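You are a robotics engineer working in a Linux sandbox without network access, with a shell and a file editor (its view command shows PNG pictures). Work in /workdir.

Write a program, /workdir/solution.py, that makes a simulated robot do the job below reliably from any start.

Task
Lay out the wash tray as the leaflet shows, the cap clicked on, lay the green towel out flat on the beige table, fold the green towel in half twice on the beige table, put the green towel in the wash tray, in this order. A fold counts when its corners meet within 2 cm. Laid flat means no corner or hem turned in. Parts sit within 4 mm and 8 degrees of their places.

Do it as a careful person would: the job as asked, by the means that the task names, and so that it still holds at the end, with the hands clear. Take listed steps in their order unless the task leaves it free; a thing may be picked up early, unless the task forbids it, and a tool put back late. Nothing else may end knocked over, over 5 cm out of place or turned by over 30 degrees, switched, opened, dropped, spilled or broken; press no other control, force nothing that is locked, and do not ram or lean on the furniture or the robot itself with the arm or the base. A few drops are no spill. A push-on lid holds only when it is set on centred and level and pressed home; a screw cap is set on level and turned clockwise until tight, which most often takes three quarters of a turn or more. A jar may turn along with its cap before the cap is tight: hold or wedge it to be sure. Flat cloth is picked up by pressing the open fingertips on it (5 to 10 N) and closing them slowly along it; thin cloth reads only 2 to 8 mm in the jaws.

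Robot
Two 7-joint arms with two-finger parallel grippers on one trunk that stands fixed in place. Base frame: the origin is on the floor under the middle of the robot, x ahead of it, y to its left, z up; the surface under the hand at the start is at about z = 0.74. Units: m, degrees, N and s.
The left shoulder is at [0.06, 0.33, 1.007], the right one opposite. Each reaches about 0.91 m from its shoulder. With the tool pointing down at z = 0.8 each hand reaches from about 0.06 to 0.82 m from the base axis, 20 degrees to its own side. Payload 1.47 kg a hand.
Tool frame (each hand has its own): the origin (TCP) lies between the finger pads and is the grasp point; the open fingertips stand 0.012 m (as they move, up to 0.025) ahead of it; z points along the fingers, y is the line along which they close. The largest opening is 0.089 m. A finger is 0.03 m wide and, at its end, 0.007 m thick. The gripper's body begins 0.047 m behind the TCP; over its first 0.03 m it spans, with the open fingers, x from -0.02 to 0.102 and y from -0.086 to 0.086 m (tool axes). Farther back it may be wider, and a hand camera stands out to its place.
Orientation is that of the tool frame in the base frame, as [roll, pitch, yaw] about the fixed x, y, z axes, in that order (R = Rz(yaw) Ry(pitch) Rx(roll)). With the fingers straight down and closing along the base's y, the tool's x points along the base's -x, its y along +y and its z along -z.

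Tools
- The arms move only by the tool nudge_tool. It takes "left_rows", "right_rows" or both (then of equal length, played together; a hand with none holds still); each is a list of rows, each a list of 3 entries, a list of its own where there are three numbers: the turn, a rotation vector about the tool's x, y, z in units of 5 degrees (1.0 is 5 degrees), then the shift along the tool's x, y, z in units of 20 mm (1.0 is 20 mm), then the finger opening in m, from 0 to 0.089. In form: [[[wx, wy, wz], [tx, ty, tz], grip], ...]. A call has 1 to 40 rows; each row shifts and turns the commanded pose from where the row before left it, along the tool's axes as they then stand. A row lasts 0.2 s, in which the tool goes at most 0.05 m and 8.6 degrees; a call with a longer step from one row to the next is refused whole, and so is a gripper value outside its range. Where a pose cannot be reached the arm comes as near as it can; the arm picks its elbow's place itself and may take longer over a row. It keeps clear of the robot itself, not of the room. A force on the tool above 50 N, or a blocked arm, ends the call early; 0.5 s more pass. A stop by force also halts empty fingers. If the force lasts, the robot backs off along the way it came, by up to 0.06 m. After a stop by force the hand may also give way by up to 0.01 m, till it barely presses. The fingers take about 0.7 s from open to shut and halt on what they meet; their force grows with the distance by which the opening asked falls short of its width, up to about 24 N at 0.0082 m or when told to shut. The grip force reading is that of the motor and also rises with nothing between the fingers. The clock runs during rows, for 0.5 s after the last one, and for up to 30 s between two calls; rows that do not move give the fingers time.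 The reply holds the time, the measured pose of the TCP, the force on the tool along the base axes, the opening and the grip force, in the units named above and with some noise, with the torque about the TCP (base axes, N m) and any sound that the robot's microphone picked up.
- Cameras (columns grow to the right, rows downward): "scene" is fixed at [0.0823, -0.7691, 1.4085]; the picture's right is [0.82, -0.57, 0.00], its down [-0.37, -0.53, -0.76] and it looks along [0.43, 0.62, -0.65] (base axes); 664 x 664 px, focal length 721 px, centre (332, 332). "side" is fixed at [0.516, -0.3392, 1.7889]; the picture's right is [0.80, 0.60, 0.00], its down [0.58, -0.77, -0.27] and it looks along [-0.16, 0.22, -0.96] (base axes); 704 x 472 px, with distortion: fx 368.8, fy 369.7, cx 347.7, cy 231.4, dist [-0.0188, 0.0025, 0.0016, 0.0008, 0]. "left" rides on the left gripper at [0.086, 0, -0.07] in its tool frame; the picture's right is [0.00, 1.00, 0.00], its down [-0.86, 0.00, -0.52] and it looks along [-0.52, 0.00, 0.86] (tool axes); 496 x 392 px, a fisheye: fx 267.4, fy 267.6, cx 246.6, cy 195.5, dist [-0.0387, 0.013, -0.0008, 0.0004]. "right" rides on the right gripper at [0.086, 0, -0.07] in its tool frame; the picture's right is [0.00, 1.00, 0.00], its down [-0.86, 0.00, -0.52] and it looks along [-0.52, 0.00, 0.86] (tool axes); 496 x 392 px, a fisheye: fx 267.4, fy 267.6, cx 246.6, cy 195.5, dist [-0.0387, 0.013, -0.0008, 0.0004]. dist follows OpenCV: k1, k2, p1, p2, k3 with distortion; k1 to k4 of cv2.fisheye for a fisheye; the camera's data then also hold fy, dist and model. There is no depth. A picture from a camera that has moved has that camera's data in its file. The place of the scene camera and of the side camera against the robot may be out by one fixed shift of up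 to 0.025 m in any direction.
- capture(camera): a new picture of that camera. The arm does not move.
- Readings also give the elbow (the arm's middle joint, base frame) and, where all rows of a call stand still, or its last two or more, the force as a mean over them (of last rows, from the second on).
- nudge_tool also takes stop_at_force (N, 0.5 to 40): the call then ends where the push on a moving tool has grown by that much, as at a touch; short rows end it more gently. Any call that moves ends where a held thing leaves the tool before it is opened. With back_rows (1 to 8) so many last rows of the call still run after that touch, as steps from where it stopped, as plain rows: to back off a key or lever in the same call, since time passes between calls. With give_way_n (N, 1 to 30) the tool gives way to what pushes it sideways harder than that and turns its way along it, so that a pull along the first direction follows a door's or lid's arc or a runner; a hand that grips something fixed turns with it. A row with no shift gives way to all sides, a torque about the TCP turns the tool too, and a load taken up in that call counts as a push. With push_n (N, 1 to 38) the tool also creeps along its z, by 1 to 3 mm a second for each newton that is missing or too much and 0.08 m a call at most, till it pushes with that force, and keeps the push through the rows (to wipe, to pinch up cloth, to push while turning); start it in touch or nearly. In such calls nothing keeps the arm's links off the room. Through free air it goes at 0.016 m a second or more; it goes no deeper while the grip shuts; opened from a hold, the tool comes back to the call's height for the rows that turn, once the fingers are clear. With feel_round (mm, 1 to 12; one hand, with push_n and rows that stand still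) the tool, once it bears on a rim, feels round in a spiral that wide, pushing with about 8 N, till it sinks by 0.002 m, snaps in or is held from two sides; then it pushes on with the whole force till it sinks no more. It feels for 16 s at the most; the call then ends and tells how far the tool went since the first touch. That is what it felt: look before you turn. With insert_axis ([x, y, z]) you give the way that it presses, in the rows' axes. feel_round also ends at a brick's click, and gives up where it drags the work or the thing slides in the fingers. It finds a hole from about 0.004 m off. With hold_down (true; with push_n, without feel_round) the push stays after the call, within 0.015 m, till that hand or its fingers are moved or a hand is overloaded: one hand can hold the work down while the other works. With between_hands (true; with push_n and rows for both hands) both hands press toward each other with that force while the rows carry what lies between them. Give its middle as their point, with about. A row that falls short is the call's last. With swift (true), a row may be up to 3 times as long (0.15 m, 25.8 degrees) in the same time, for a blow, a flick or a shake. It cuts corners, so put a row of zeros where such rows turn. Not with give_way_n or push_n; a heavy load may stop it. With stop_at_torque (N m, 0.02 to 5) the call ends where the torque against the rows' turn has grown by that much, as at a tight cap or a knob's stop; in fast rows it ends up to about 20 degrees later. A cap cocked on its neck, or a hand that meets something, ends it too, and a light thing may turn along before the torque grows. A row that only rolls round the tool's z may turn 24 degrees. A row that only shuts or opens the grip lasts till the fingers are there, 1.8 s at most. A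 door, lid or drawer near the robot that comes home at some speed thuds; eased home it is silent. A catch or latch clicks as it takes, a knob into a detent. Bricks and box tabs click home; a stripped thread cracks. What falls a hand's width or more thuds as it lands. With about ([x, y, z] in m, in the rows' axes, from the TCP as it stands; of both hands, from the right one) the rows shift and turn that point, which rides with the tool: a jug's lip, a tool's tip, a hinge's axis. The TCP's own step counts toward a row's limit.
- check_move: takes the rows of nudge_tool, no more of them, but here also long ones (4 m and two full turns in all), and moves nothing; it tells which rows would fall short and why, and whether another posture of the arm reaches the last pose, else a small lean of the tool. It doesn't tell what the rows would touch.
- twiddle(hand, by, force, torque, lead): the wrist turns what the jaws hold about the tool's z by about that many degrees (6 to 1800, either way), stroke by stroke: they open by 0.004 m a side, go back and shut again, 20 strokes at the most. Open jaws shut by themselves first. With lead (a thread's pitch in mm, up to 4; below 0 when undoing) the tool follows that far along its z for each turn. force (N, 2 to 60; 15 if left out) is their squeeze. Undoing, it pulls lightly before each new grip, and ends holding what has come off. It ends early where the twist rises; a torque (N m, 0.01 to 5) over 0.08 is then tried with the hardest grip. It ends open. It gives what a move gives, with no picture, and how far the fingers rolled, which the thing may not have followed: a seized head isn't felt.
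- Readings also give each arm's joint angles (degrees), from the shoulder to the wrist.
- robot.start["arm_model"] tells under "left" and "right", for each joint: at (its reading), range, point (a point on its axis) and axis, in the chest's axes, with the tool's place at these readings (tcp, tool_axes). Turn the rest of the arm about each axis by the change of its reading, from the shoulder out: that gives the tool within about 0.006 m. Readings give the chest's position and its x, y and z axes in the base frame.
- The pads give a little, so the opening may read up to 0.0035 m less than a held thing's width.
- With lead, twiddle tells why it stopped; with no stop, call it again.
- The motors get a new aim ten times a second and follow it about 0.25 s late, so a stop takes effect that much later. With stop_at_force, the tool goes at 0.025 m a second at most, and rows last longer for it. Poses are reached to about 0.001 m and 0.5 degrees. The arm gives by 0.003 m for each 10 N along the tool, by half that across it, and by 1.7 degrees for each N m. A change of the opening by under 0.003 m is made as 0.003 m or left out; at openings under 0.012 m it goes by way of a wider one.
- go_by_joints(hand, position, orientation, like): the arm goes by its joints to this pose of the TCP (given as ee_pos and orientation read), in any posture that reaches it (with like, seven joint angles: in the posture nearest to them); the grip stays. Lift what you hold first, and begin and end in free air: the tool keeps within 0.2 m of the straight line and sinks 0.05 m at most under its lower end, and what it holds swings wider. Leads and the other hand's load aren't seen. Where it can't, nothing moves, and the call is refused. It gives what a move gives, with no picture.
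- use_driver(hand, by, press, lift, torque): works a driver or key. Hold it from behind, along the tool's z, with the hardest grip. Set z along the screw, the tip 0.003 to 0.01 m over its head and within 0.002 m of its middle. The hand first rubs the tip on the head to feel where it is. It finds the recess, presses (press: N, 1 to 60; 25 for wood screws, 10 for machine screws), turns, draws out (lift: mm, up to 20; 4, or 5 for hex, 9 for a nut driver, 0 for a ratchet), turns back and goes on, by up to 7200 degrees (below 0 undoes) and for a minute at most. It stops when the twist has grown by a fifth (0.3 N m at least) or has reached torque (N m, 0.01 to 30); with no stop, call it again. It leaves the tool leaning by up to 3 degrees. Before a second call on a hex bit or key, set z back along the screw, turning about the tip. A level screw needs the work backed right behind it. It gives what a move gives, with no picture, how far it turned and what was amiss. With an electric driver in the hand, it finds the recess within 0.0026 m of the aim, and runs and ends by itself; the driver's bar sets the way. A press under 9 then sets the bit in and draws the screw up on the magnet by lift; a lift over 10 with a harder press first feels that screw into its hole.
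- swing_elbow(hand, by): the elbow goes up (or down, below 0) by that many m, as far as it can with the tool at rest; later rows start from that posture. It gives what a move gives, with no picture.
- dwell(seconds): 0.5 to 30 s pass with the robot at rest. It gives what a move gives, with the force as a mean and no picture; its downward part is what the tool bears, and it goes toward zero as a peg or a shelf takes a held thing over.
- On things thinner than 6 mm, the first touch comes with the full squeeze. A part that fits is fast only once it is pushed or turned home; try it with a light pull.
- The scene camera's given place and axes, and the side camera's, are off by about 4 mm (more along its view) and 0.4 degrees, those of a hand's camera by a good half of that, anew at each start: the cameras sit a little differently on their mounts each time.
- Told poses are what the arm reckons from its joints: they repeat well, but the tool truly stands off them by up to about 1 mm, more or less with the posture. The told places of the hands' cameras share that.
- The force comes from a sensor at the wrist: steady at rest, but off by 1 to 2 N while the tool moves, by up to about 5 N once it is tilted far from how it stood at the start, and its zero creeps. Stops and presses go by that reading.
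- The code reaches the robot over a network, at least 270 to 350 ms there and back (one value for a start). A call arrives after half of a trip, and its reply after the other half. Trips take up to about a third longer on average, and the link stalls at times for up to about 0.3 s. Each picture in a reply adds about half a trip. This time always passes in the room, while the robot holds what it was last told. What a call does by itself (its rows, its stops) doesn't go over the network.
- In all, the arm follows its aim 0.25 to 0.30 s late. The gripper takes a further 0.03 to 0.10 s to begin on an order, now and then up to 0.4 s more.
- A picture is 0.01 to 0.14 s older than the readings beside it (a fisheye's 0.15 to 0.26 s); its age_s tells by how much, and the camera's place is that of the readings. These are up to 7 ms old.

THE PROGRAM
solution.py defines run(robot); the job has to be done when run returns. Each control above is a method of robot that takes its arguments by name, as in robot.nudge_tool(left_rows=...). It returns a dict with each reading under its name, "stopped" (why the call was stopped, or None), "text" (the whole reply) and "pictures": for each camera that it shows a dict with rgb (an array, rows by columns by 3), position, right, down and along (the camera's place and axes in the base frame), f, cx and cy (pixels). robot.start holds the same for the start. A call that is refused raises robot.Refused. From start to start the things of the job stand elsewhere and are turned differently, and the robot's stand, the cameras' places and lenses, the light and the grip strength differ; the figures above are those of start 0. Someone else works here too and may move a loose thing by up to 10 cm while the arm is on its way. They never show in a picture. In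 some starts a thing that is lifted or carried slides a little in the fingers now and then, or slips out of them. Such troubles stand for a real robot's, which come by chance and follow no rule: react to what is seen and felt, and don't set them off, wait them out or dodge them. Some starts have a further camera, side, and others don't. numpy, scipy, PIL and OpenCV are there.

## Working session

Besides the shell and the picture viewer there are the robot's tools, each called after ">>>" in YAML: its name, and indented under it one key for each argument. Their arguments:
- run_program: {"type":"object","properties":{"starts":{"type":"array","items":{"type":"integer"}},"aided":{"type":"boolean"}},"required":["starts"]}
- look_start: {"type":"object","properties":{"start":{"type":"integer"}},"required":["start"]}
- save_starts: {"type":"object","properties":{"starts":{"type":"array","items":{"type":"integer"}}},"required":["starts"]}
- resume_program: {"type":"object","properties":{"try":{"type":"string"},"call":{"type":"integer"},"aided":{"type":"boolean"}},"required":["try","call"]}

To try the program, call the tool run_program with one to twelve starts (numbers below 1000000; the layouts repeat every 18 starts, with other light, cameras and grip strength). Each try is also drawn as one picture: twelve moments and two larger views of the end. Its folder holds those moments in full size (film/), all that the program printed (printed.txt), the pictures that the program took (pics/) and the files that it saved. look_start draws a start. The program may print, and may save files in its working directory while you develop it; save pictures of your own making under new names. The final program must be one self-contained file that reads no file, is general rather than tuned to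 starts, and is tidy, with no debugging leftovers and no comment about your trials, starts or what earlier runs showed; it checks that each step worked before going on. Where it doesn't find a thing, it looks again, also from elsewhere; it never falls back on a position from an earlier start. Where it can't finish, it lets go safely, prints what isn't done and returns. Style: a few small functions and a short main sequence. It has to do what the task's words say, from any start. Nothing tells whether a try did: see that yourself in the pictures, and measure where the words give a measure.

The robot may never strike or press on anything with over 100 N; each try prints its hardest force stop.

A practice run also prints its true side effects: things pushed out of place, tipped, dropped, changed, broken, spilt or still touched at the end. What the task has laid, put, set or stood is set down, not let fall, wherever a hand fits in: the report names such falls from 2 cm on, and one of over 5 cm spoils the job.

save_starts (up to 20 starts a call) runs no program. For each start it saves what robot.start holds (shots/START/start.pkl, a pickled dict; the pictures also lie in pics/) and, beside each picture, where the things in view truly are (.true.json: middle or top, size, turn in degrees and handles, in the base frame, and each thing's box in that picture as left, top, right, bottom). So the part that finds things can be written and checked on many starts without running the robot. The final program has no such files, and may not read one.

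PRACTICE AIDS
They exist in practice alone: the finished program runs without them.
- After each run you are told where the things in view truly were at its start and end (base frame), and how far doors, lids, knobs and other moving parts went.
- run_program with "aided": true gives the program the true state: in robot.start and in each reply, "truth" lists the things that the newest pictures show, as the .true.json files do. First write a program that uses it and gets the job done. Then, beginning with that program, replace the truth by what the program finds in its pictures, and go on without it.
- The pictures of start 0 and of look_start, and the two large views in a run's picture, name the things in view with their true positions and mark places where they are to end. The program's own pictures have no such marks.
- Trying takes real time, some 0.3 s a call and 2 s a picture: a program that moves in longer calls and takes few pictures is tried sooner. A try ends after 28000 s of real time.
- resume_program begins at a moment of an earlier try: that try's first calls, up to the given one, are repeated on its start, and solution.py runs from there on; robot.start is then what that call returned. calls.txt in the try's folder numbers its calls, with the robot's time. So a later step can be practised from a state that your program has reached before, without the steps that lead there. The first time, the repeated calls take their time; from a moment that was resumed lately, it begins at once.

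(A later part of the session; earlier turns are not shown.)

```bash
cd /workdir && cat src/towel.py
```

```text
# ---------------------------------------------------------------- handling the towel

PLY = 0.0065
WIDEST = 0.372
# a fold's path: the share of the way, and the height as a share of half the way
ARC = ((0.03, 0.3), (0.17, 0.68), (0.35, 0.9), (0.5, 0.97), (0.65, 0.8), (0.8, 0.5), (0.92, 0.22), (1, 0))
# letting a fold go, so that the rear finger wipes the pleat out forward: the shift, the rise and the opening
WIPE = ((0.012, 0, 0.028), (0.042, 0, 0.024), (0.044, 0.04, 0.024))


def across(tip, first, keep=np.zeros(2)):
    """Ways to pinch across a tip: a cost, the yaw and ever wider pinches. The finger toward keep stays put."""
    sizes = ((0.02, 0.04), (0.029, 0.052), (0.038, 0.068), (0.052, 0.068), (0.065, 0.068))[first:]
    for deeper, skew, flip in itertools.product(range(4), (0, 35, -35), (0, 180)):
        yaw = tip.out + skew + flip
        shift = 0.012 * heading(yaw + 90) * np.sign(heading(yaw + 90) @ keep)
        yield 36 * deeper + abs(skew), yaw, [(tip.inside(depth), down(yaw), gap, shift) for depth, gap in sizes[deeper:deeper + 3]]


def along(hand, edge, out, layers, inward=np.zeros(2)):
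    """Ways to pinch along a hem: the outer finger, held lower, sweeps all layers against the inner one."""
    margin, gaps = (0.005 if layers > 1 else 0.0), np.array([0, 0.014]) + TUNE.get("gap%d" % layers, {1: 0.046, 2: 0.052, 4: 0.072}[layers])
    yaws = sorted(bearing(out) + np.array([90, -90]), key=lambda yaw: -heading(yaw) @ [-1, SIDE[hand]])
    for inset, yaw in itertools.product((0, 0.01, 0.02, 0.03), yaws):
        axes = down(yaw, -TUNE.get("tilt%d" % layers, 3 * layers), bearing(out))
        spot = edge + inset * inward + margin * out - 0.025 * axes[:2, 2]
        yield 1500 * inset, yaw, [(spot - out * gap / 2, axes, gap, out * (0.003 - gap / 2)) for gap in gaps]


def abreast(middle, line, width, height, yaws):
    """Waypoint with the hands a width apart on a line, the left one leaning clear of its neighbours; the yaws count from that line."""
    return {hand: (at(middle + SIDE[hand] * width / 2 * heading(line), height), down(yaw + line, 13 * (hand == "left"), line), None)
            for hand, yaw in yaws.items()}


def poses_of(hand, waypoints):
    return [point[hand][:2] for point in waypoints]


class Towel:
    """Spreads the towel on the free strip of table to the left of the tray."""

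    def __init__(self, bench, things):
        self.bench, self.origin, self.pinched, self.last, self.tails, self.tree = bench, bench.tray[:2], {}, [], [], None
        self.near, self.middle = max(self.origin[0] - 0.135, 0.29), self.origin[1] + 0.374
        x, y = (bench.clutter[:, :2] - self.origin).T
        self.things = np.vstack([bench.clutter[(x > 0.21) | (y > 0.606)], things])

    def see(self, hand="right", y=0.0, height=0.34):
        bench = self.bench
        bench.travel(hand, at([self.near + 0.07, self.middle + y], height), down(180, 17, 0), OPEN)
        view = bench.look(hand)
        tray, agreement = fit(TRAY, bench.tray, [view])
        if hand == "right" and agreement > 0.4 and np.linalg.norm(tray[:2] - bench.tray[:2]) > 0.005:
            note("tray moved", tray - bench.tray, agreement)
            bench.tray = tray
        rim = [bench.in_tray(x, y, DECK) for x in np.arange(-0.153, 0.154, 0.004) for y in (-0.142, 0.147)]
        self.tree = cKDTree(np.vstack([self.things, rim]))
        return Outline(view, self.origin)

    def overlook(self):
        """The towel's outline, seen from over the strip or else from further to the right or left."""
        self.bench.park("left")
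        for y in (0.0, -0.2, -0.35, 0.1):
            outline = self.see(y=y)
            report(self, "see", outline)
            if outline.tips and outline.centre[1] > self.middle + y - 0.2:
                return outline
        raise Failed("the towel was not found")

    def clear_way(self, hand, poses, gap):
        """The room that a hand has along some poses, or -1 if the arm cannot follow them."""
        roll = None
        for place, axes in poses:
            joints = self.bench.model[hand].solve(place, axes, margin=5.0)
            if joints is None or roll is not None and abs(joints[6] - roll) > 130:
                return -1.0
            roll = joints[6]
        return room(self.tree, poses, gap)

    def choose(self, hand, ways, path):
        """The cheapest of some ways to pinch after which the hand can follow path(yaw, spot), or None."""
        best = None
        for cost, yaw, pinches in ways:
            if best and best[0] <= cost:
                break
            spot, axes, gap, shift = pinches[0]
            free = self.clear_way(hand, [(at(spot, 0.03), axes)] + path(yaw, spot + shift), gap)
            cost += 8000 * max(0.012 - free, 0)
            if free > 0 and (best is None or cost < best[0]):
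                best = cost, yaw, pinches
        return best

    def holds(self, hands):
        return all(self.bench.gap(hand) > 0.0015 and self.bench.grip[hand] < 0.001 for hand in hands)

    def pinch(self, hand, pinches):
        """Presses the open fingertips on the cloth and closes them along it, till they hold it."""
        bench = self.bench
        for spot, axes, gap, shift in pinches:
            if not bench.travel(hand, at(spot, 0.06), axes, gap):
                break
            bench.move(hand, at(spot, 0.015), stop_at_force=5)
            if bench.place(hand)[2] > TABLE + 0.043 and 0.1 < bench.from_tray(spot)[1] < 0.19:
                note("pinch on the rim")
                continue
            bench.move(hand, bench.place(hand) + np.r_[0.85 * shift, 0], grip=0.009, least=int(gap / 0.007), push_n=7)
            bench.follow([{hand: (bench.place(hand) + np.r_[0.15 * shift, 0.002], None, 0.004)}, {hand: (None, None, 0.0)}])
            if self.holds([hand]) and bench.now[hand + "_grasp_force"] < 12:
                note("pinch weak", bench.gap(hand), bench.now[hand + "_grasp_force"])
                for grip in (bench.gap(hand) + 0.006, 0.0):
                    bench.move(hand, grip=grip)
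            self.pinched[hand] = gap, np.r_[shift, 0] @ axes[:, 1]
            note("pinch", hand, gap, bench.gap(hand), bench.now[hand + "_grasp_force"], bench.place(hand)[2] - TABLE)
            if self.holds([hand]):
                return True
        return False

    def release(self, hands):
        """Opens the hands the way they closed, which draws the pleats out again, and lifts them."""
        bench = self.bench
        ends = {hand: bench.place(hand) - self.pinched[hand][1] * bench.axes(hand)[:, 1] * [1, 1, 0] for hand in hands}
        self.last = [end[:2] for end in ends.values()]
        bench.follow([{hand: (end, None, self.pinched[hand][0]) for hand, end in ends.items()}], least=6)
        bench.follow([{hand: (at(end, height), None, None) for hand, end in ends.items()} for height in (0.09, 0.27)], speed=0.22)

    def put_down(self):
        """Lays down whatever a hand still holds and lets go."""
        bench = self.bench
        holding = [hand for hand in SIDE if self.holds([hand])]
        for hand in set(SIDE) - set(holding):
            bench.move(hand, grip=0.04)
            bench.park(hand)
        if len(holding) == 1:
            hand = holding[0]
            height = bench.place(hand)[2] - TABLE
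            goal = [self.near + 0.14, self.middle + SIDE[hand] * 0.1] if height > 0.06 else bench.place(hand)
            bench.follow([{hand: (at(goal, level), None, None)} for level in (height, min(height, 0.05))])
        elif holding:
            bench.follow([{hand: (at(bench.place(hand), 0.05), None, None) for hand in holding}])
        if holding:
            self.release(holding)

    def lift_path(self, ends, way, yaws):
        """Waypoints that lift both hands from their ends and square them up over where the lay begins."""
        middle, between = (ends["left"] + ends["right"])[:2] / 2, (ends["left"] - ends["right"])[:2]
        top, line, width = np.array([self.near + 0.135 - 0.11 * way, self.middle]), bearing(between), np.linalg.norm(between)
        return [abreast(middle + share * (top - middle), line + share * wrap(90 - line), width, height, yaws)
                for share, height in ((0, 0.13), (0.33, 0.23), (0.67, 0.29), (1, 0.32))]

    def lay_path(self, way, width, yaws, swing=0.0):
        """Waypoints that brush the hanging towel onto the table and draw it out, away from the robot if way is 1."""
        y = self.middle + np.clip(0.5 * (width - 0.35), 0, 0.01)
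        return [abreast(np.array([self.near + 0.135 + way * (0.095 - left), y]), 90, width, height, yaws) for left, height in (
            (0.26 + swing, 0.305), (0.22 + 0.8 * swing, 0.275), (0.14 + 0.35 * swing, 0.21), (0.08, 0.125), (0.025, 0.055), (0, 0.032))]

    def stretch(self):
        """Draws the hands apart till the cloth between them is taut; gives their distance."""
        bench = self.bench
        for _ in range(3):
            middle = (bench.place("left") + bench.place("right")) / 2
            bench.follow([{hand: (middle + [0, SIDE[hand] * 0.23, 0], None, None) for hand in SIDE}], speed=0.025, stop_at_force=2.5)
            bench.now = bench.robot.dwell(seconds=0.5)
            width = np.linalg.norm(bench.place("left") - bench.place("right"))
            if (bench.force("right") - bench.force("left"))[1] > 2 or width > 0.45:
                break
        note("span", width)
        return width

    def lay(self, way, yaws):
        """Lifts the towel by both hands, pulls it taut and draws it out on the table."""
        bench = self.bench
        if bench.follow(self.lift_path({hand: bench.place(hand) for hand in SIDE}, way, yaws), speed=0.16) and self.holds(SIDE):
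            width = min(self.stretch() - 0.005, WIDEST)
            for slack, swing in itertools.product(np.arange(0, 0.1, 0.01), (0.06, 0.04, 0.02, 0)):
                path = self.lay_path(way, width - slack, yaws, swing)
                if all(self.clear_way(hand, poses_of(hand, path), 0.04) > 0.002 for hand in SIDE):
                    note("lay", way, width - slack, swing)
                    if self.holds(SIDE) and bench.follow(path[:1], speed=0.1) and bench.follow(path[1:], speed=TUNE.get("lay", 0.18)):
                        return self.release(list(SIDE))
                    break
        self.put_down()

    def edge_ways(self, hand, tip, other, out):
        """Ways to take a tip at the end of an edge: along the hem if it is a square corner, else across it."""
        inward = unit(other.place - tip.place)
        if not (60 < tip.angle < 115 and tip.aim(other) < 25 and tip.blunt < 0.012):
            return across(tip, int(tip.angle > 60), inward)
        hem, side = sorted(tip.sides, key=lambda side: -side @ inward)
        return along(hand, tip.place + hem * (0.02 + 0.035 * max(side @ inward, 0)), out, 1, hem)

    def lay_by(self, outline, pair):
        """Lays the towel out by two tips, keeping its face up; False if the hands cannot do that."""
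        plans = []
        for tips in (dict(zip(SIDE, pair)), dict(zip(SIDE, pair[::-1]))):
            ends = {hand: tip.end for hand, tip in tips.items()}
            line = bearing(ends["left"] - ends["right"])
            way = np.sign((outline.centre - ends["left"]) @ heading(line + 90))
            if abs(wrap(90 - line)) < 100:
                grips = {hand: self.choose(hand, self.edge_ways(hand, tips[hand], tips[OTHER[hand]], way * heading(line - 90)),
                                           lambda yaw, _: poses_of(hand, self.lift_path(ends, way, {hand: yaw - line})[1::2]
                                                                + self.lay_path(way, 0.36, {hand: yaw - line}))) for hand in SIDE}
                if all(grips.values()):
                    plans.append((grips["left"][0] + grips["right"][0] + abs(wrap(90 - line)), way, line, grips))
        note("lay_by", [tip.end - self.origin for tip in pair], [plan[:3] for plan in plans])
        if not plans:
            return False
        _, way, line, grips = min(plans, key=lambda plan: plan[0])
        if all(self.pinch(hand, grips[hand][2]) for hand in ("right", "left")):
            self.lay(way, {hand: grips[hand][1] - line for hand in SIDE})
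        else:
            self.put_down()
        return True

    def trail_path(self, hand, tip, yaw):
        """Poses that lift a pinched tip till the towel hangs free, and trail it out toward the hand's own side."""
        side, x = SIDE[hand], self.near + 0.04
        spin = wrap(side * 90 - tip.out)
        start, ahead = np.array([x, self.middle - side * 0.16]), np.array([0, side])
        return [(at(place, height), down(yaw + share * spin, lean, -side * 90)) for place, height, share, lean in (
            (tip.end, 0.15, 0, 0), (0.7 * tip.end + 0.3 * start, 0.27, 0.33, 0), (0.4 * tip.end + 0.6 * start, 0.36, 0.67, 20),
            (start, 0.44, 1, 38), (start, 0.52, 1, 48), (start + 0.16 * ahead, 0.44, 1, 38), (start + 0.28 * ahead, 0.36, 1, 22),
            (start + 0.355 * ahead, 0.25, 1, 0))]

    def open_out(self, outline):
        """Trails the towel out by a tip, takes its tail, which is a corner, and lays it out between the two."""
        bench = self.bench

        def whole_path(yaw, _):
            laid = {hand: yaw + wrap(SIDE[hand] * 90 - tip.out) - 90}
            return self.trail_path(hand, tip, yaw) + poses_of(hand, self.lay_path(1, WIDEST, laid) + self.lay_path(-1, WIDEST, laid))

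        for tip, hand in itertools.product(sorted(outline.tips, key=self.doubt), SIDE):
            grip = self.choose(hand, across(tip, int(tip.angle > 80)), whole_path)
            if grip:
                break
        else:
            raise Failed("the towel is out of reach")
        other, held = OTHER[hand], self.trail_path(hand, tip, grip[1])
        note("open_out", hand, tip.end - self.origin, tip.angle, grip[:2])
        bench.park(other)
        if self.pinch(hand, grip[2]) and bench.follow([{hand: (*pose, None)} for pose in held], speed=0.16) and self.holds([hand]):
            trail = self.see(other, SIDE[other] * 0.15, 0.25)
            tail = min(trail.tips, key=lambda tip: SIDE[hand] * tip.end[1], default=None)
            note("tail", tail and (tail.end - self.origin, tail.angle, tail.out, trail.stripe_slant(), np.linalg.norm(tail.end - held[-1][0][:2])))
            if tail and np.linalg.norm(tail.end - held[-1][0][:2]) > TUNE.get("tail", (0.265, 0.235, 0.2))[min(len(self.tails), 2)]:
                spin, way = np.clip(wrap(SIDE[other] * 90 - tail.out), -45, 45), SIDE[hand] * trail.stripe_slant()
                take = self.choose(other, across(tail, int(tail.angle > 60)),
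                                   lambda yaw, _: poses_of(other, self.lay_path(way, WIDEST, {other: yaw + spin - 90})))
                if take and self.pinch(other, take[2]):
                    self.tails = []
                    return self.lay(way, {hand: grip[1] + wrap(SIDE[hand] * 90 - tip.out) - 90, other: take[1] + spin - 90})
            self.tails += [tail.end] if tail else []
        self.put_down()

    def was_held(self, tip):
        return any(np.linalg.norm(tip.end - old) < 0.07 for old in self.last)

    def doubt(self, tip):
        """How unlike a corner worth taking a tip is; the tail of the last trail is a sure one."""
        return tip.angle + 80 * self.was_held(tip) - 80 * any(np.linalg.norm(tip.end - tail) < 0.04 for tail in self.tails[-1:])

    def flat_corners(self, outline):
        """The corners if the towel lies flat and well inside the strip."""
        corners = outline.corners(0)
        if corners:
            x, y = self.bench.from_tray(np.vstack(list(corners.values())))
            return corners if x.min() > -0.18 and 0.16 < y.min() and y.max() < 0.597 else None

    def spread(self, outline, force=False):
        """Works the towel till it lies flat, at least once if forced; gives its corners."""
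        best, stalls = (0.6 * SHORT * LONG, 1) if force else (0.0, 0)
        for _ in range(24):
            if not force and self.flat_corners(outline):
                return self.flat_corners(outline)
            force, stalls, best = False, (stalls + 1) * (outline.area < best + 0.003), max(best, outline.area)
            pairs = sorted(outline.long_edges(), key=lambda pair: pair[0] + (2 if stalls else -1) * all(map(self.was_held, pair[1:])))
            pairs = pairs + outline.diagonals() if stalls < 2 + 2 * (outline.area > 0.85 * SHORT * LONG) else []
            if not any(self.lay_by(outline, pair[1:]) for pair in pairs):
                best = 0.0
                self.open_out(outline)
            outline = self.overlook()
        raise Failed("the towel is not laid out flat")

    def fold_path(self, edge, target, start, layers, yaw):
        """Poses that carry a pinch near an edge up over the crease and down to its mirror image near the target."""
        out = unit(edge - target)
        end = start + target - edge + out * (2 * (edge - start) @ out - TUNE.get("over%d" % layers, {1: 0.003, 2: -0.003}[layers]))
        return [(at(start + share * (end - start), 0.025 + PLY * (2 * layers + 1) * share + rise * np.linalg.norm(end - start) / 2), down(yaw))
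                for share, rise in TUNE.get("arc", ARC)]

    def fold(self, jobs, layers):
        """Takes each hand's point of a hem over to its point of the opposite hem."""
        bench, out = self.bench, unit(sum(edge - target for edge, target in jobs.values()))
        middle = np.mean([edge for edge, _ in jobs.values()], 0)
        grips = {hand: self.choose(hand, along(hand, edge, out, layers, unit(middle - edge)),
                                   lambda yaw, spot: self.fold_path(edge, target, spot, layers, yaw)) for hand, (edge, target) in jobs.items()}
        note("fold", {hand: grip and grip[:2] for hand, grip in grips.items()})
        if not all(grips.values()) or not all(self.pinch(hand, grips[hand][2]) for hand in jobs):
            return self.put_down()
        paths = {hand: self.fold_path(*jobs[hand], (bench.place(hand) + 0.025 * bench.axes(hand)[:, 2])[:2], layers, grips[hand][1]) for hand in jobs}
        tell(self, "PINCHED")
        bench.follow([{hand: (*paths[hand][k], None) for hand in jobs} for k in range(len(ARC))], speed=0.1)
        tell(self, "ARC")
        bench.follow([{hand: (path[-1][0] + np.r_[-shift * out, rise], None, gap) for hand, path in paths.items()}
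                      for shift, rise, gap in TUNE.get("wipe", WIPE)], speed=0.06, least=2)
        bench.follow([{hand: (bench.place(hand) + 0.16 * UP, None, None) for hand in jobs}])

    def fold_lengthwise(self, corners):
        """Folds the far hem onto the near one, a little to the left: the second fold pushes this layer out at the right."""
        left = unit(np.sum(corners["left"] - corners["right"], 0))
        inset = {hand: -SIDE[hand] * 0.02 * left for hand in SIDE}
        self.fold({hand: (corners[hand][1] + inset[hand], corners[hand][0] + inset[hand] + TUNE.get("skew", 0.008) * left) for hand in ("right", "left")}, 1)

    def fold_crosswise(self, corners):
        self.bench.park("right")
        share = TUNE.get("share", 0.55)
        self.fold({"left": tuple([share, 1 - share] @ corners[hand] for hand in ("right", "left"))}, 2)

    def stow(self, corners):
        """Takes the folded towel by its crease and draws it over the rim into the tray's bay."""
        bench, crease = self.bench, corners["right"].mean(0)
        out, carry = unit(crease - corners["left"].mean(0)), TUNE.get("carry", 0.13)
        spin = wrap(bench.tray[3] - 90 - bearing(out))

        def path(yaw, _=None):
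            way = ((np.clip(bench.from_tray(crease)[1] - 0.11, 0.08, 0.27), carry), (0.08, carry), (0.02, 0.08), (-0.03, 0.04))
            return [(at(crease - 0.05 * out, 0.06), down(yaw))] + [(bench.in_tray(-0.05, y, height), down(yaw + spin)) for y, height in way]

        grip = self.choose("right", along("right", crease, out, 4), path)
        note("stow", grip and grip[:2])
        if grip and self.pinch("right", grip[2]):
            tell(self, "PINCHED")
            bench.follow([{"right": (*pose, None)} for pose in path(grip[1])], speed=0.11)
            bench.move("right", bench.place("right") + TUNE.get("lift", 0.006) * UP)
            self.release(["right"])

    def in_bay(self):
        """Whether the towel lies in the tray's bay, folded twice."""
        bench = self.bench
        bench.travel("right", bench.in_tray(-0.09, 0.05, 0.27), down(180, 17, 0), OPEN)
        outline = Outline(bench.look("right"), self.origin, 0.02)
        report(self, "bay", outline)
        if not outline.corners(2):
            return False
        x, y = bench.from_tray(outline.ring)
        note("in bay", x.min(), x.max(), y.min(), y.max())
        return np.abs(x + 0.044).max() < 0.105 and np.abs(y).max() < 0.143

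    def advance(self, step, corners, folds):
        """Repeats a step while the towel stays as it was; gives its corners once it shows one more fold, else None."""
        for _ in range(3):
            step(corners)
            outline = self.overlook()
            if outline.corners(folds + 1):
                return outline.corners(folds + 1)
            corners = outline.corners(folds)
            if not corners:
                return None

    def finish(self):
        """Spreads, folds and stows the towel, beginning anew where a step has gone wrong."""
        for attempt in range(TUNE.get("attempts", 5)):
            corners = self.spread(self.overlook(), force=attempt > 0)
            corners = self.advance(self.fold_lengthwise, corners, 0)
            corners = corners and self.advance(self.fold_crosswise, corners, 1)
            for _ in range(3):
                if corners:
                    self.stow(corners)
                    if self.in_bay():
                        return
                    corners = self.overlook().corners(2)
        raise Failed("the towel is not folded twice and in the tray")
```

```bash
cd /workdir && cat src/main.py src/dev.py ef.py t13.py
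```

```text
def run(robot):
    bench = Bench(robot)
    try:
        bench.measure_tray()
        layout = Layout(bench)
        for part in layout.parts:
            layout.put(part)
        Towel(bench, layout.solids()).finish()
    except (Failed, robot.Refused) as reason:
        print(f"The job is not finished: {reason}.")
    bench.retire()
# ---- development only
import pickle, time
np.set_printoptions(precision=4, suppress=True, linewidth=200)
_LOG = open('log.txt', 'w')
def print(*a, **k):
    _LOG.write(' '.join(str(x) for x in a) + '\n'); _LOG.flush()
note = print; _T0 = time.time()
class Spy:
    def __init__(s, robot):
        s._r = robot; s.start = robot.start; s.Refused = robot.Refused; s.n = 0; s.truth = {}; s._see(robot.start)
        pickle.dump({a: b for a, b in robot.start.items() if a != 'text'}, open('start.pkl', 'wb'))
    def _see(s, r):
        for t in r.get('truth') or []:
            key = t['name'] + (' top' if t['name'] == 'wash tray' and 'top' in t else '')
            old = s.truth.get(key); s.truth[key] = t
            if old and t['name'].split()[-1] in ('dish', 'soap', 'scrubber', 'cap', 'tray') + (('bottle',) if 'lotion' in key else ()) and 'centre' in t and (old['centre'], old.get('yaw'), old.get('tilt')) != (t['centre'], t.get('yaw'), t.get('tilt')):
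                print('     TRUE', key, t['centre'], t.get('yaw'), t.get('tilt'))
            if key == 'green towel' and (not old or old['own_corners'] != t['own_corners']):
                print('     TRUE towel', t['own_corners'], t['top_z'], t['lies_open'], {k: v for k, v in t.items() if k not in ('name', 'centre', 'corners', 'own_corners', 'top_z', 'lies_open', 'box')} or '')
    def __getattr__(s, name):
        f = getattr(s._r, name)
        def call(**k):
            t0 = time.time()
            try: r = f(**k)
            except s.Refused as e:
                print('   REFUSED', name, str(e)[:200]); raise
            s.n += 1
            if name == 'capture':
                pickle.dump(({a: b for a, b in r.items() if a != 'text'}), open('cap%03d.pkl' % s.n, 'wb'))
                print('  #%d capture %s real %.0f took %.1f' % (s.n, k['camera'], time.time() - _T0, time.time() - t0))
            elif 't' in r:
                hs = [h for h in SIDE if h + '_rows' in k or k.get('hand') == h]
                o = {a: b for a, b in k.items() if not a.endswith('_rows') and a not in ('hand', 'position', 'orientation', 'like')}
                extra = [l[:170] for l in r['text'].split('\n') if not l.startswith(('t:', 'left_', 'right_', 'chest', 'left joints allow', 'right joints allow', 'truth')) and 'as much as was asked' not in l]
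                print('  #%d %.1f (%.1f) %s %s' % (s.n, r['t'], time.time() - t0, name[:5], o or ''), *['%s %s F%s g%.1f/%.0f q%s' % (h[0], r[h + '_ee_pos'], r.get(h + '_mean force', r[h + '_force']), r[h + '_finger_gap'] * 1000, r[h + '_grasp_force'], [int(x) for x in r[h + '_joint angles']]) for h in hs], 'STOP' if r['stopped'] else '', *extra)
            s._see(r)
            return r
        return call

VARIANTS = {}
_run = run
def run(robot):
    import traceback
    key = min(KEYS, key=lambda k: np.linalg.norm(np.array(KEYS[k]) - robot.start['pictures']['scene']['position']))
    TUNE.update(dict(attempts=2)); TUNE.update(VARIANTS.get(key, {})); print(key, TUNE)
    _m = Bench.measure_tray
    def m(b): _m(b); print('tray', b.tray, b.mount['right'] * 1000)
    Bench.measure_tray = m
    _o = Towel.overlook
    def o(t):
        if time.time() - _T0 > TUNE.get('limit', 2800): raise Failed('dev time limit')
        return _o(t)
    Towel.overlook = o
    _b = Towel.in_bay
    def bay(t): print('IN BAY', _b(t)); snap(t.bench); return True
    Towel.in_bay = bay
    try: _run(Spy(robot))
    except Exception: print(traceback.format_exc())
    print('END real %d' % (time.time() - _T0))
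import io, contextlib
src=open('solution.py').read(); g={}
import os; os.chdir('/tmp/fk'); exec(compile(src,'solution.py','exec'),g); globals().update(g)
import builtins
for n,tray in ((0,(.395,-.39)),(17,(.395,-.29)),(10,(.445,-.44)),(4,(.495,-.44)),(5,(.495,-.24)),(12,(.445,-.29))):
    class R: start=pickle.load(open(f'/workdir/shots/{n}/start.pkl','rb'))
    b=Bench(R); b.tray=np.r_[tray,0,0]; b.clutter=np.array([[2,2,2.]]); t=Towel(b,np.array([[2,2,2.]])); t.tree=cKDTree(t.things)
    out=[]
    for way in (1,-1):
        for yaws in ({'left':0,'right':-180},{'left':90,'right':-270}):
            out.append([max([s for s in (0,.02,.04,.06) if t.clear_way(h,poses_of(h,t.lay_path(way,.36,yaws,s)),.04)>0],default=-1) for h in SIDE])
    tr=[]
    for h in SIDE:
        for out_ in (-120,120):
            class tip: end=np.array([t.near+.05,t.middle]); out=out_
            tr.append([t.clear_way(h,t.trail_path(h,tip,out_+f),.04)>0 for f in (0,180)])
    builtins.print(n,out,np.array(tr).astype(int).tolist())
```

```bash
cd /workdir && cat src/cam.py src/shapes.py src/room.py src/outline.py
```

```text
# ---------------------------------------------------------------- pictures

# log(red/green), log(blue/green) and log brightness, each against the beige table
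COLOURS = {
    "table": [(0, 0, 0), (0, 0.02, -0.5)],
    "white": [(-0.055, 0.13, 0.35), (-0.06, 0.14, -0.15)],
    "grey": [(-0.09, 0.18, -0.7)],
    "dark": [(0, 0.1, -1.5)],
    "wood": [(0.2, -0.11, -0.3), (0.27, -0.2, -0.9)],
    "green": [(-0.64, -0.15, -0.6), (-0.3, -0.05, -0.45), (-0.6, -0.1, -1.4)],
    "pink": [(0.38, 0.28, 0.1)],
    "magenta": [(0.58, 0.43, -0.55)],
    "orange": [(0.5, -0.55, -0.25), (0.62, -0.7, -0.7)],
    "yellow": [(0.13, -0.65, -0.2), (0.15, -1.2, -0.8)],
    "blue": [(-0.7, 0.65, -0.7)],
}
NAMES = list(COLOURS)
FINGER_ROWS = 335


def tint(rgb):
    logs = np.log(cv2.GaussianBlur(rgb.astype(np.float32), (0, 0), 1.0) + 4)
    return np.stack([logs[..., 0] - logs[..., 1], logs[..., 2] - logs[..., 1], logs.mean(-1)], -1)


def sample(image, pixels):
    """Reads an image between its pixels; 0 beyond its edge."""
    return ndimage.map_coordinates(image, [pixels[..., 1], pixels[..., 0]], order=1)


class View:
    """A picture of a hand's fisheye camera: its geometry and the colour name of each pixel."""

    def __init__(self, picture, mount=np.zeros(6), beige=None):
        self.rgb = picture["rgb"]
        self.told = np.array(picture["position"], float), np.array([picture[k] for k in ("right", "down", "along")], float).T
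        self.focal = np.array([picture["f"], picture["fy"]])
        self.centre = np.array([picture["cx"], picture["cy"]])
        self.lens = np.r_[picture["dist"][::-1], 1.0]
        self.remount(mount)
        self.tint = tint(self.rgb)
        self.beige = self.table_tint() if beige is None else beige
        self.tint -= self.beige
        shades = [(index, shade) for index, name in enumerate(NAMES) for shade in COLOURS[name]]
        distance = [(((self.tint - np.float32(shade)) * np.float32([1, 1, 0.16])) ** 2).sum(-1) for _, shade in shades]
        self.labels = np.array([index for index, _ in shades])[np.argmin(distance, 0)]
        self.labels[FINGER_ROWS:] = NAMES.index("dark")
        blocked = cv2.morphologyEx(self.mask("dark"), cv2.MORPH_OPEN, np.ones((9, 9)))
        self.clear = 1 - cv2.dilate(blocked, np.ones((7, 7)))

    def remount(self, mount):
        """Corrects the told pose by a shift (m) and a turn (rad) along the camera's axes."""
        place, axes = self.told
        self.place, self.axes = place + axes @ mount[:3], axes @ Rotation.from_rotvec(mount[3:]).as_matrix()

    def table_tint(self):
        """The commonest light tint in front of the robot."""
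        pixels = self.pixels(np.mgrid[0.3:0.8:0.01, -0.3:0.4:0.01, TABLE:TABLE + 0.001].reshape(3, -1).T).astype(int)
        columns, rows = pixels[np.all((pixels > 5) & (pixels < [490, 300]), 1)].T
        tints = self.tint[rows, columns][self.tint[rows, columns, 2] > 3.8]
        alike = np.linalg.norm(tints[::10, None, :2] - tints[:, :2], axis=2) < 0.03
        return np.median(tints[alike[alike.sum(1).argmax()]], 0)

    def mask(self, *names):
        return np.isin(self.labels, [NAMES.index(name) for name in names]).astype(np.float32)

    def pixels(self, points):
        local = (points - self.place) @ self.axes
        radius = np.hypot(local[..., 0], local[..., 1]) + 1e-12
        angle = np.minimum(np.arctan2(radius, local[..., 2]), 1.5)
        return self.centre + self.focal * local[..., :2] * (angle * np.polyval(self.lens, angle ** 2) / radius)[..., None]

    def rays(self, pixels):
        flat = (np.asarray(pixels, float) - self.centre) / self.focal
        angle = radius = np.linalg.norm(flat, axis=-1) + 1e-12
        for _ in range(5):
            angle = radius / np.polyval(self.lens, angle ** 2)
        return np.concatenate([flat * (np.sin(angle) / radius)[..., None], np.cos(angle)[..., None]], -1) @ self.axes.T

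    def ground(self, pixels, height=0.0):
        """Where the rays of these pixels come down to a height over the table."""
        rays = self.rays(pixels)
        return self.place + rays * ((TABLE + height - self.place[2]) / np.minimum(rays[..., 2], -1e-3))[..., None]


# ---------------------------------------------------------------- rigid things; a pose is [x, y, height of the foot, yaw]

class Shape:
    """A convex thing of one colour: a rounded rectangle, drawn in by some inset at each height."""

    def __init__(self, colours, length, width, radius, profile):
        self.colours, self.length, self.width = colours.split(), length, width
        self.height, self.round = profile[-1][0], radius * 2 >= length
        self.middle = (profile[0][0] + self.height) / 2
        ways = heading(np.arange(7.5, 360, 15)).T
        centres = np.sign(ways) * (np.array([length, width]) / 2 - radius)
        self.points = np.vstack([np.c_[centres + ways * (radius - inset), np.full(len(ways), z)] for z, inset in profile])
        box = np.array(list(itertools.product(*(np.linspace(-0.5, 0.5, count) for count in (7, 5, 7)))))
        box = box[np.hypot(box[:, 0], box[:, 1]) < (0.57 if self.round else 1)]
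        self.solid = (box + UP / 2) * [length, width, self.height]


def posed(points, pose):
    return points @ turn(UP, pose[3]).T + at(pose[:2], pose[2])


def outline(shape, pose, view, count=80):
    """Points of the shape that lie along its outline in a view, with their pixels and outward normals."""
    rays = posed(shape.points, pose) - view.place
    flat = rays[:, :2] / np.maximum(-rays[:, 2:], 1e-3)
    loop = cv2.convexHull(flat.astype(np.float32), returnPoints=False).ravel()
    loop = np.r_[loop, loop[0]]
    run = np.r_[0, np.cumsum(np.linalg.norm(np.diff(flat[loop], axis=0), axis=1))]
    points = np.stack([np.interp(np.linspace(0, run[-1], count, endpoint=False), run, c) for c in shape.points[loop].T], 1)
    pixels = view.pixels(posed(points, pose))
    normals = (np.roll(pixels, 1, 0) - np.roll(pixels, -1, 0))[:, ::-1] * [1, -1]
    normals *= np.sign(np.sum(normals * (pixels - pixels.mean(0)))) / (np.linalg.norm(normals, axis=1, keepdims=True) + 1e-9)
    return points, pixels, normals


def edges(shape, pose, view, reach):
    """Outline points whose colour edge lies within reach (m), that edge's pixels, the normals, and how many were in sight."""
    points, pixels, normals = outline(shape, pose, view)
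    span = max(2.5, reach * view.focal[0] / np.linalg.norm(at(pose[:2], pose[2]) - view.place))
    steps = np.arange(-span - 1, span + 1.01, 0.5)
    lines = pixels[:, None] + steps[:, None] * normals[:, None]
    profile = ndimage.gaussian_filter1d(sample(view.mask(*shape.colours), lines), 2.0, axis=1, mode="nearest")
    fall = profile[:, :-1] - profile[:, 1:]
    crossing = (profile[:, :-1] >= 0.5) & (profile[:, 1:] < 0.5)
    offsets = steps[:-1] + 0.5 * (profile[:, :-1] - 0.5) / np.maximum(fall, 1e-6)
    offset = offsets[np.arange(len(points)), np.where(crossing, np.abs(offsets), 1e9).argmin(1)]
    found = pixels + np.clip(offset, -99, 99)[:, None] * normals
    in_sight = (sample(view.clear, pixels) > 0.99) & ((pose[2] < 0.007) | (pose[2] + points[:, 2] > DECK))
    good = crossing.any(1) & in_sight & (sample(view.clear, found) > 0.99)
    return points[good], found[good], normals[good], in_sight.sum()


def misfit(pose, views, matches):
    return np.concatenate([np.sum((view.pixels(posed(points, pose)) - found) * normals, 1)
                           for view, (points, found, normals, _) in zip(views, matches)])


def fit(shape, pose, views, free=(0, 1, 3), reaches=(0.015, 0.008, 0.004, 0.002)):
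    """Fits the shape's outline to the views; gives the pose and the share of the outline that agrees."""
    pose, free = np.array(pose, float), [i for i in free if i != 3 or not shape.round]
    scale = np.array([0.001, 0.001, 0.001, 1.0])[free]

    def moved(change):
        return pose + np.bincount(free, change * scale, 4)

    for reach in reaches:
        matches = [edges(shape, pose, view, reach) for view in views]
        if sum(len(match[0]) for match in matches) < 15:
            return pose, 0.0
        pose = moved(optimize.least_squares(lambda change: np.r_[misfit(moved(change), views, matches), 0.05 * change],
                                            np.zeros(len(free)), loss="cauchy", f_scale=reach * 350, max_nfev=8).x)
    return pose, np.sum(np.abs(misfit(pose, views, matches)) < 2.2) / max(sum(match[3] for match in matches), 45)


def find(shape, views, wanted=lambda pose: True, height=0.0):
    """The pose that agrees best with all views, starting from the blobs of the shape's colour in each."""
    tried, best = [], (None, 0.0)
    for view in views:
        mask = cv2.morphologyEx(view.mask(*shape.colours), cv2.MORPH_OPEN, np.ones((3, 3))).astype(np.uint8)
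        for contour in cv2.findContours(mask, cv2.RETR_EXTERNAL, cv2.CHAIN_APPROX_NONE)[0]:
            centre, sides, yaw = cv2.minAreaRect(view.ground(contour[:, 0], height + shape.middle)[:, :2].astype(np.float32))
            pose = np.array([*centre, height, yaw + 90 * (sides[1] > sides[0])])
            sized = 0.5 * shape.width < min(sides) and max(sides) < 1.3 * shape.length + 2 * shape.height
            if not sized or not wanted(pose) or sum(np.linalg.norm(pose[:2] - old) < 0.01 for old in tried) > 1:
                continue
            tried.append(pose[:2])
            best = max(best, fit(shape, pose, views), key=lambda result: result[1])
    return best


def calibrate(shape, pose, views):
    """The camera's true seat on its mount, and the shape's pose, from views of it from several sides."""
    scale, state = np.r_[0.001, 0.001, 0, 0.2, [0.001] * 3, [0.002] * 3], np.zeros(10)

    def errors(state, matches):
        for view in views:
            view.remount(state[4:] * scale[4:])
        return np.r_[misfit(pose + state[:4] * scale[:4], views, matches), 0.01 * state[:4], 0.7 * state[4:]]

    for reach in (0.01, 0.005, 0.003):
        matches = [edges(shape, pose + state[:4] * scale[:4], view, reach) for view in views]
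        state = optimize.least_squares(errors, state, args=(matches,), loss="cauchy", f_scale=reach * 250).x
        errors(state, matches)
    return state[4:] * scale[4:], pose + state[:4] * scale[:4]


TRAY = Shape("wood", 0.306, 0.290, 0.0005, [(0, 0), (0.028, 0)])
DISH = Shape("white grey", 0.090, 0.058, 0.006, [(0, 0.003), (0.0175, 0)])
SOAP = Shape("pink", 0.074, 0.044, 0.008, [(0, 0.007), (0.002, 0.002), (0.007, 0), (0.019, 0), (0.024, 0.002), (0.026, 0.007)])
SCRUBBER = Shape("orange", 0.076, 0.032, 0.005, [(0.014, 0.002), (0.017, 0), (0.026, 0), (0.030, 0.003)])
BOTTLE = Shape("yellow", 0.050, 0.050, 0.025, [(0, 0.002), (0.003, 0), (0.074, 0), (0.106, 0.012)])
CAP = Shape("white grey", 0.033, 0.033, 0.0165, [(0, 0), (0.021, 0), (0.023, 0.002)])


# ---------------------------------------------------------------- the work place

# how high a thing of each colour may stand over the table
TALLEST = {"table": -1, "white": 0.14, "grey": 0.07, "dark": 1, "wood": 0.03, "green": 0.08, "pink": 0.16,
           "magenta": 0.16, "orange": 0.04, "yellow": 0.11, "blue": 0.14}
HIGH = TABLE + 0.27
PARK = {"left": (np.array([0.36, 0.40, 1.10]), down(35, -15)), "right": (np.array([0.36, -0.40, 1.10]), down(-35, -15))}


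def obstacles(views):
    """Points of a 1 cm grid that stand on the table and that every view shows as filled by something."""
    grid = np.moveaxis(np.mgrid[0.15:1.05:0.01, -0.7:0.8:0.01, TABLE + 0.01:TABLE + 0.175:0.01], 0, -1)
    filled, seen = np.ones(grid.shape[:3], bool), np.zeros(grid.shape[:3])
    for view in views:
        points = grid[filled]
        pixels = view.pixels(points)
        shown = sample(view.clear, pixels) > 0.99
        limits = ndimage.maximum_filter(np.float32([TALLEST[name] for name in NAMES])[view.labels], 5)
        seen[filled] += shown
        filled[filled.copy()] = ~shown | (sample(limits, pixels) > points[:, 2] - TABLE - 0.005)
    filled &= seen >= 3
    for level in range(1, filled.shape[2]):
        below = ndimage.binary_closing(filled[..., level - 1], np.ones((3, 3))) | filled[..., level - 1]
        filled[..., level] &= below | np.roll(below, 1, 0)
    return grid[filled]


def easel(ups, sides, backs=0.0):
    """Points of the leaflet's easel, by their shares of the way up, to the left, and from the card to the prop."""
    ups, sides, backs = (np.ravel(shares) for shares in np.broadcast_arrays(ups, sides, backs))
    return np.c_[0.145 * ups - 0.0965 + 0.193 * (1 - ups) * backs, 0.21 * sides, 0.265 * ups]


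def find_leaflet(views, tray):
    """The points that the leaflet fills: it stands behind the tray, where a white border meets the table."""
    poses = np.mgrid[0.27:0.44:0.01, -0.01:0.15:0.01, 0:1, -16:17:4].reshape(4, -1).T + tray
    borders = [np.vstack([easel(np.linspace(0.08, 0.7, 8), [[-1 - grow / 0.21], [1 + grow / 0.21]]),
                          easel(-grow / 0.3, np.linspace(-0.9, 0.9, 14))]) for grow in (-0.009, 0.009)]
    inner, outer = (np.array([posed(border, pose) for pose in poses]) for border in borders)
    score = sum(sample(view.mask("white", "grey") * view.clear, view.pixels(inner))
                * sample(view.mask("table", "wood") * view.clear, view.pixels(outer)) for view in views).sum(1)
    note("leaflet", poses[score.argmax()] - tray, score.max())
    return posed(easel(*np.mgrid[0:1:24j, -1.02:1.02:36j, 0:1:12j]), poses[score.argmax()])


def hand_spheres(gap):
    """The gripper as spheres [x, y, z, radius] in the tool frame."""
    half = [(0.007, gap / 2 + 0.005, 0.012, 0.008), (-0.007, gap / 2 + 0.005, 0.012, 0.008), (0, gap / 2 + 0.008, -0.015, 0.015),
            (0, gap / 2 + 0.02, -0.045, 0.018), (0, gap / 2 + 0.03, -0.065, 0.016),
            (0, 0.018, -0.075, 0.036), (0, 0.018, -0.11, 0.036), (0, 0.015, -0.14, 0.038)]
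    middle = [(-0.042, 0, -0.098, 0.024), (0.088, 0, -0.075, 0.022), (0.06, 0, -0.11, 0.012), (0, 0, -0.18, 0.045), (0, 0, -0.24, 0.055)]
    return np.vstack([half, np.array(half) * [1, -1, 1, 1], middle])


class Bench(Arms):
    """The robot together with what it has seen of the table."""

    def __init__(self, robot):
        super().__init__(robot)
        self.mount = {hand: np.zeros(6) for hand in SIDE}
        self.beige = {hand: View(robot.start["pictures"][hand]).beige for hand in SIDE}
        self.views, self.tray, self.clutter, self.leaflet = [], None, None, None

    def look(self, hand):
        return View(self.robot.capture(camera=hand)["pictures"][hand], self.mount[hand], self.beige[hand])

    def travel(self, hand, place, axes, grip=None):
        """Takes an empty hand up, over and down to a pose."""
        here, high = self.place(hand), HIGH
        if np.linalg.norm(here - place) < 0.07 and Rotation.from_matrix(axes @ self.axes(hand).T).magnitude() < 0.3:
            return self.move(hand, place, axes, grip)
        if here[2] < high - 0.01:
            self.move(hand, self.over(hand, here, self.axes(hand), high), speed=0.24)
        above = self.over(hand, place, axes, high)
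        if not self.swing(hand, above, axes):
            self.park(OTHER[hand])
            if not self.swing(hand, above, axes):
                return False
        if np.linalg.norm(above - place) > 0.002 or grip is not None and abs(grip - self.grip[hand]) > 0.002:
            return self.move(hand, place, axes, grip, speed=0.24)
        return True

    def over(self, hand, place, axes, height):
        """A place at that height over the given one, drawn toward the shoulder as far as the arm needs it."""
        inward = unit((self.model[hand].shoulder - place) * [1, 1, 0])
        for shift in np.arange(0, 0.2, 0.02):
            above = np.r_[place[:2], max(place[2], height)] + shift * inward
            if self.model[hand].solve(above, axes, margin=3.0) is not None:
                return above
        return np.r_[place[:2], max(place[2], height)]

    def park(self, hand):
        place, axes = PARK[hand]
        if np.linalg.norm(self.place(hand) - place) > 0.02:
            if self.place(hand)[2] < HIGH - 0.01:
                self.move(hand, self.over(hand, self.place(hand), self.axes(hand), HIGH), speed=0.24)
            self.swing(hand, place, axes)

    def survey(self, shift=0.0):
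        """Pictures of the whole table from both hands, and the clutter that they show."""
        self.views = []
        for hand, far in (("left", 0.22), ("right", -0.13)):
            self.park(OTHER[hand])
            for place, axes in ((np.array([0.43, SIDE[hand] * 0.05 + shift, 1.09]), down(-SIDE[hand] * 10, -12)),
                                (np.array([0.69, far + shift, 1.09]), down(180, 25, 0)), PARK[hand]):
                if self.travel(hand, place, axes, OPEN):
                    self.views.append(self.look(hand))
        self.clutter = obstacles(self.views)

    def measure_tray(self):
        """Finds the tray and uses it to calibrate the right hand's camera."""
        for shift in (0.0, -0.06, 0.06):
            self.survey(shift)
            pose, agreement = find(TRAY, self.views)
            if agreement > 0.3:
                break
        else:
            raise Failed("the wash tray was not found")
        pose[3] = wrap(pose[3], 90)
        self.leaflet = find_leaflet(self.views, pose)
        own = self.views[-3:]
        for yaw, height, ahead in ((-90, 0.15, 0.10), (-180, 0.24, 0.08), (-270, 0.15, 0.10)):
            place, axes = posed(np.array([ahead, 0, height]), pose), down(yaw + pose[3], -8)
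            if self.travel("right", place, axes):
                own.append(self.look("right"))
        self.mount["right"], self.tray = calibrate(TRAY, pose, own)
        self.views += own[3:]
        self.clutter = obstacles(self.views)

    def in_tray(self, x, y, height=0.0):
        return posed(np.array([x, y, height]), self.tray)

    def from_tray(self, points):
        """How far points lie ahead of the tray's middle and to its left."""
        return ((np.asarray(points)[..., :2] - self.tray[:2]) @ turn(UP, self.tray[3])[:2, :2]).T

    def may_lie(self, pose):
        """Whether a loose part can rest in that pose: on the open table, or in the tray."""
        x, y = self.from_tray(pose)
        if abs(x) < 0.153 and abs(y) < 0.145:
            return pose[2] > 0 and (pose[2] > BAY) == (x > 0.06)
        return pose[2] == 0 and -0.19 < x < 0.5 and -0.2 < y < (0.85 if x > 0.17 else 0.61)

    def retire(self):
        """Sets down whatever a hand still holds, and takes both hands out of the way."""
        for hand in SIDE:
            if self.gap(hand) > self.grip[hand] + 0.0015 and self.now[hand + "_grasp_force"] > 3:
                self.move(hand, at(self.place(hand), 0.015), stop_at_force=4)
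                self.move(hand, grip=min(self.gap(hand) + 0.02, OPEN), least=3)
            self.park(hand)


def room(tree, poses, gap, load=np.zeros((0, 3))):
    """The least distance from the gripper, and from points that it carries, to the points of a tree."""
    spheres = np.vstack([hand_spheres(gap), np.c_[load, np.zeros(len(load))]])
    centres = np.array([place + spheres[:, :3] @ axes.T for place, axes in poses])
    over_table = np.where(spheres[:, 3] > 0.015, centres[..., 2] - TABLE, 1.0)
    return (np.minimum(tree.query(centres, distance_upper_bound=0.12)[0], over_table) - spheres[:, 3]).min()


# ---------------------------------------------------------------- the towel in pictures

SHORT, LONG = 0.270, 0.397
CELL = 0.002
# the least and the greatest depth, length and share of the whole area, flat and after each fold
SIZES = [((0.260, 0.292), (0.380, 0.418), (1.0, 1.1)), ((0.122, 0.158), (0.380, 0.425), (0.5, 0.59)), ((0.122, 0.165), (0.18, 0.235), (0.26, 0.33))]


class Tip:
    """A corner of the towel's outline: its place, the ways of its two sides, and the bearing it points at."""

    def __init__(self, ring, index):
        self.end, self.sides, anchors = ring[index], [], []
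        for way in (1, -1):
            points = ring[(index + way * np.arange(6, 28)) % len(ring)]
            side = np.linalg.svd(points - points.mean(0))[2][0]
            self.sides.append(side * np.sign(side @ (points.mean(0) - self.end)))
            anchors.append(points.mean(0))
        self.angle = np.degrees(np.arccos(np.clip(self.sides[0] @ self.sides[1], -1, 1)))
        self.out = bearing(-self.sides[0] - self.sides[1])
        meeting = anchors[0] + self.sides[0] * np.linalg.lstsq(np.c_[self.sides[0], -self.sides[1]], anchors[1] - anchors[0], rcond=None)[0][0]
        self.blunt = np.linalg.norm(meeting - self.end)
        self.place = meeting if self.blunt < 0.007 else self.end

    def inside(self, depth):
        return self.end - depth * np.clip(90 / self.angle, 0.9, 1.15) * heading(self.out)

    def aim(self, other):
        """How many degrees its nearer side points past another tip."""
        return min(abs(wrap(bearing(other.place - self.place) - bearing(side))) for side in self.sides)


class Outline:
    """The towel's outline in a view, laid onto the table round the origin."""

    def __init__(self, view, origin, height=0.004):
        self.grid = np.moveaxis(np.mgrid[-0.26:0.32:CELL, -0.2:0.68:CELL], 0, -1) + origin
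        pixels = view.pixels(np.dstack([self.grid, np.full(self.grid.shape[:2], TABLE + height)]))
        green, white = (np.uint8(sample(view.mask(name), pixels) > 0.5) for name in ("green", "white"))
        green = cv2.morphologyEx(green, cv2.MORPH_OPEN, np.ones((3, 3)))
        self.stripe = white & cv2.dilate(green, np.ones((17, 17)))
        mask = cv2.morphologyEx(green | self.stripe, cv2.MORPH_CLOSE, np.ones((5, 5)))
        contours = cv2.findContours(mask, cv2.RETR_EXTERNAL, cv2.CHAIN_APPROX_NONE)[0]
        contour = max(contours, key=cv2.contourArea, default=np.zeros((1, 1, 2), np.int32))
        self.mask = cv2.drawContours(np.zeros_like(mask), [contour], 0, 1, -1)
        self.area, self.tips = self.mask.sum() * CELL ** 2, []
        if self.area > 0.003:
            self.centre = self.grid[self.mask > 0].mean(0)
            self.shade = sample(view.tint[..., 2], pixels)
            self.find_tips(self.grid[contour[:, 0, 1], contour[:, 0, 0]])

    def find_tips(self, points):
        points = ndimage.gaussian_filter1d(points, 1.0, axis=0, mode="wrap")
        run = np.r_[0, np.cumsum(np.linalg.norm(np.diff(points, axis=0), axis=1))]
        self.ring = ring = np.stack([np.interp(np.arange(0, run[-1], CELL), run, c) for c in points.T], 1)
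        before, after = ring - np.roll(ring, 14, 0), np.roll(ring, -14, 0) - ring
        bend = wrap(bearing(after.T) - bearing(before.T))
        bend *= np.sign(bend.sum())
        peaks = np.flatnonzero((bend > 40) & (bend == ndimage.maximum_filter1d(bend, 31, mode="wrap")))
        self.tips = [Tip(ring, index) for index in peaks]

    def creases(self):
        """How strongly light and shade vary on the cloth; a flat towel is even."""
        plain = cv2.erode(self.mask & ~cv2.dilate(self.stripe, np.ones((5, 5))), np.ones((5, 5))).astype(np.float32)
        fine, coarse = (cv2.GaussianBlur(self.shade * plain, (0, 0), size) / (cv2.GaussianBlur(plain, (0, 0), size) + 1e-6) for size in (1.5, 8))
        return np.abs(fine - coarse) * plain

    def stripe_slant(self):
        """1 if the stripe runs from near right to far left, -1 if the other way."""
        points = self.grid[(self.stripe & self.mask) > 0]
        return -1 if len(points) > 30 and np.cov(points.T)[0, 1] < 0 else 1

    def long_edges(self):
        """Pairs of tips that look like the ends of a long edge lying on top, where the stripe ends midway, each with its doubt."""
        pairs, stripe = [], self.grid[(self.stripe & self.mask) > 0]
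        for a, b in itertools.combinations(self.tips, 2):
            length = np.linalg.norm(a.place - b.place)
            doubts = sorted(abs(p.angle - 90) / 20 + p.aim(q) / 12 + p.blunt / 0.01 for p, q in ((a, b), (b, a)))
            aside = 0.0
            if len(stripe) > 30:
                offsets = stripe - (a.place + b.place) / 2
                over = np.percentile(offsets @ heading(bearing(a.place - b.place) + 90), [2, 98])
                aside = max(np.linalg.norm(offsets, axis=1).min(), min(-over[0], over[1]) - 0.01)
            if 0.32 < length < 0.425 and doubts[0] < 3.5 and max(a.angle, b.angle) < 120 and aside < 0.045:
                pairs.append((abs(length - LONG) / 0.04 + doubts[0] + 0.3 * doubts[1] + aside / 0.02, a, b))
        return sorted(pairs, key=lambda pair: pair[0])

    def diagonals(self):
        """Pairs of tips that lie as far apart as only opposite corners do."""
        return [(0.0, a, b) for a, b in itertools.combinations(self.tips, 2)
                if np.linalg.norm(a.end - b.end) > 0.39 and self.area < 0.72 * SHORT * LONG and max(a.angle, b.angle) < 100]

    def corners(self, folds):
        """The corner places {hand: [near, far]} if the outline is that of the towel folded so often, across the robot."""
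        if len(self.tips) < 4:
            return None
        skew = wrap(cv2.minAreaRect(self.ring.astype(np.float32))[2], 90)
        tips = [max(self.tips, key=lambda tip: tip.place @ heading(skew + way)) for way in (135, 45, -135, -45)]
        places = np.array([tip.place for tip in tips]).reshape(2, 2, 2)
        sizes = [np.linalg.norm(np.diff(places, axis=axis), axis=2).ravel() for axis in (1, 0)] + [self.area / SHORT / LONG]
        note("corners", folds, round(skew), sizes, [(int(tip.angle), int(tip.blunt * 1000)) for tip in tips])
        sized = all(np.all((low < size) & (size < high)) for size, (low, high) in zip(sizes, SIZES[folds]))
        square = folds or all(tip.blunt < 0.009 and 62 < tip.angle < 108 for tip in tips) and self.creases().max() < 0.1
        return dict(zip(SIDE, places)) if sized and square and abs(skew) < 20 else None
```

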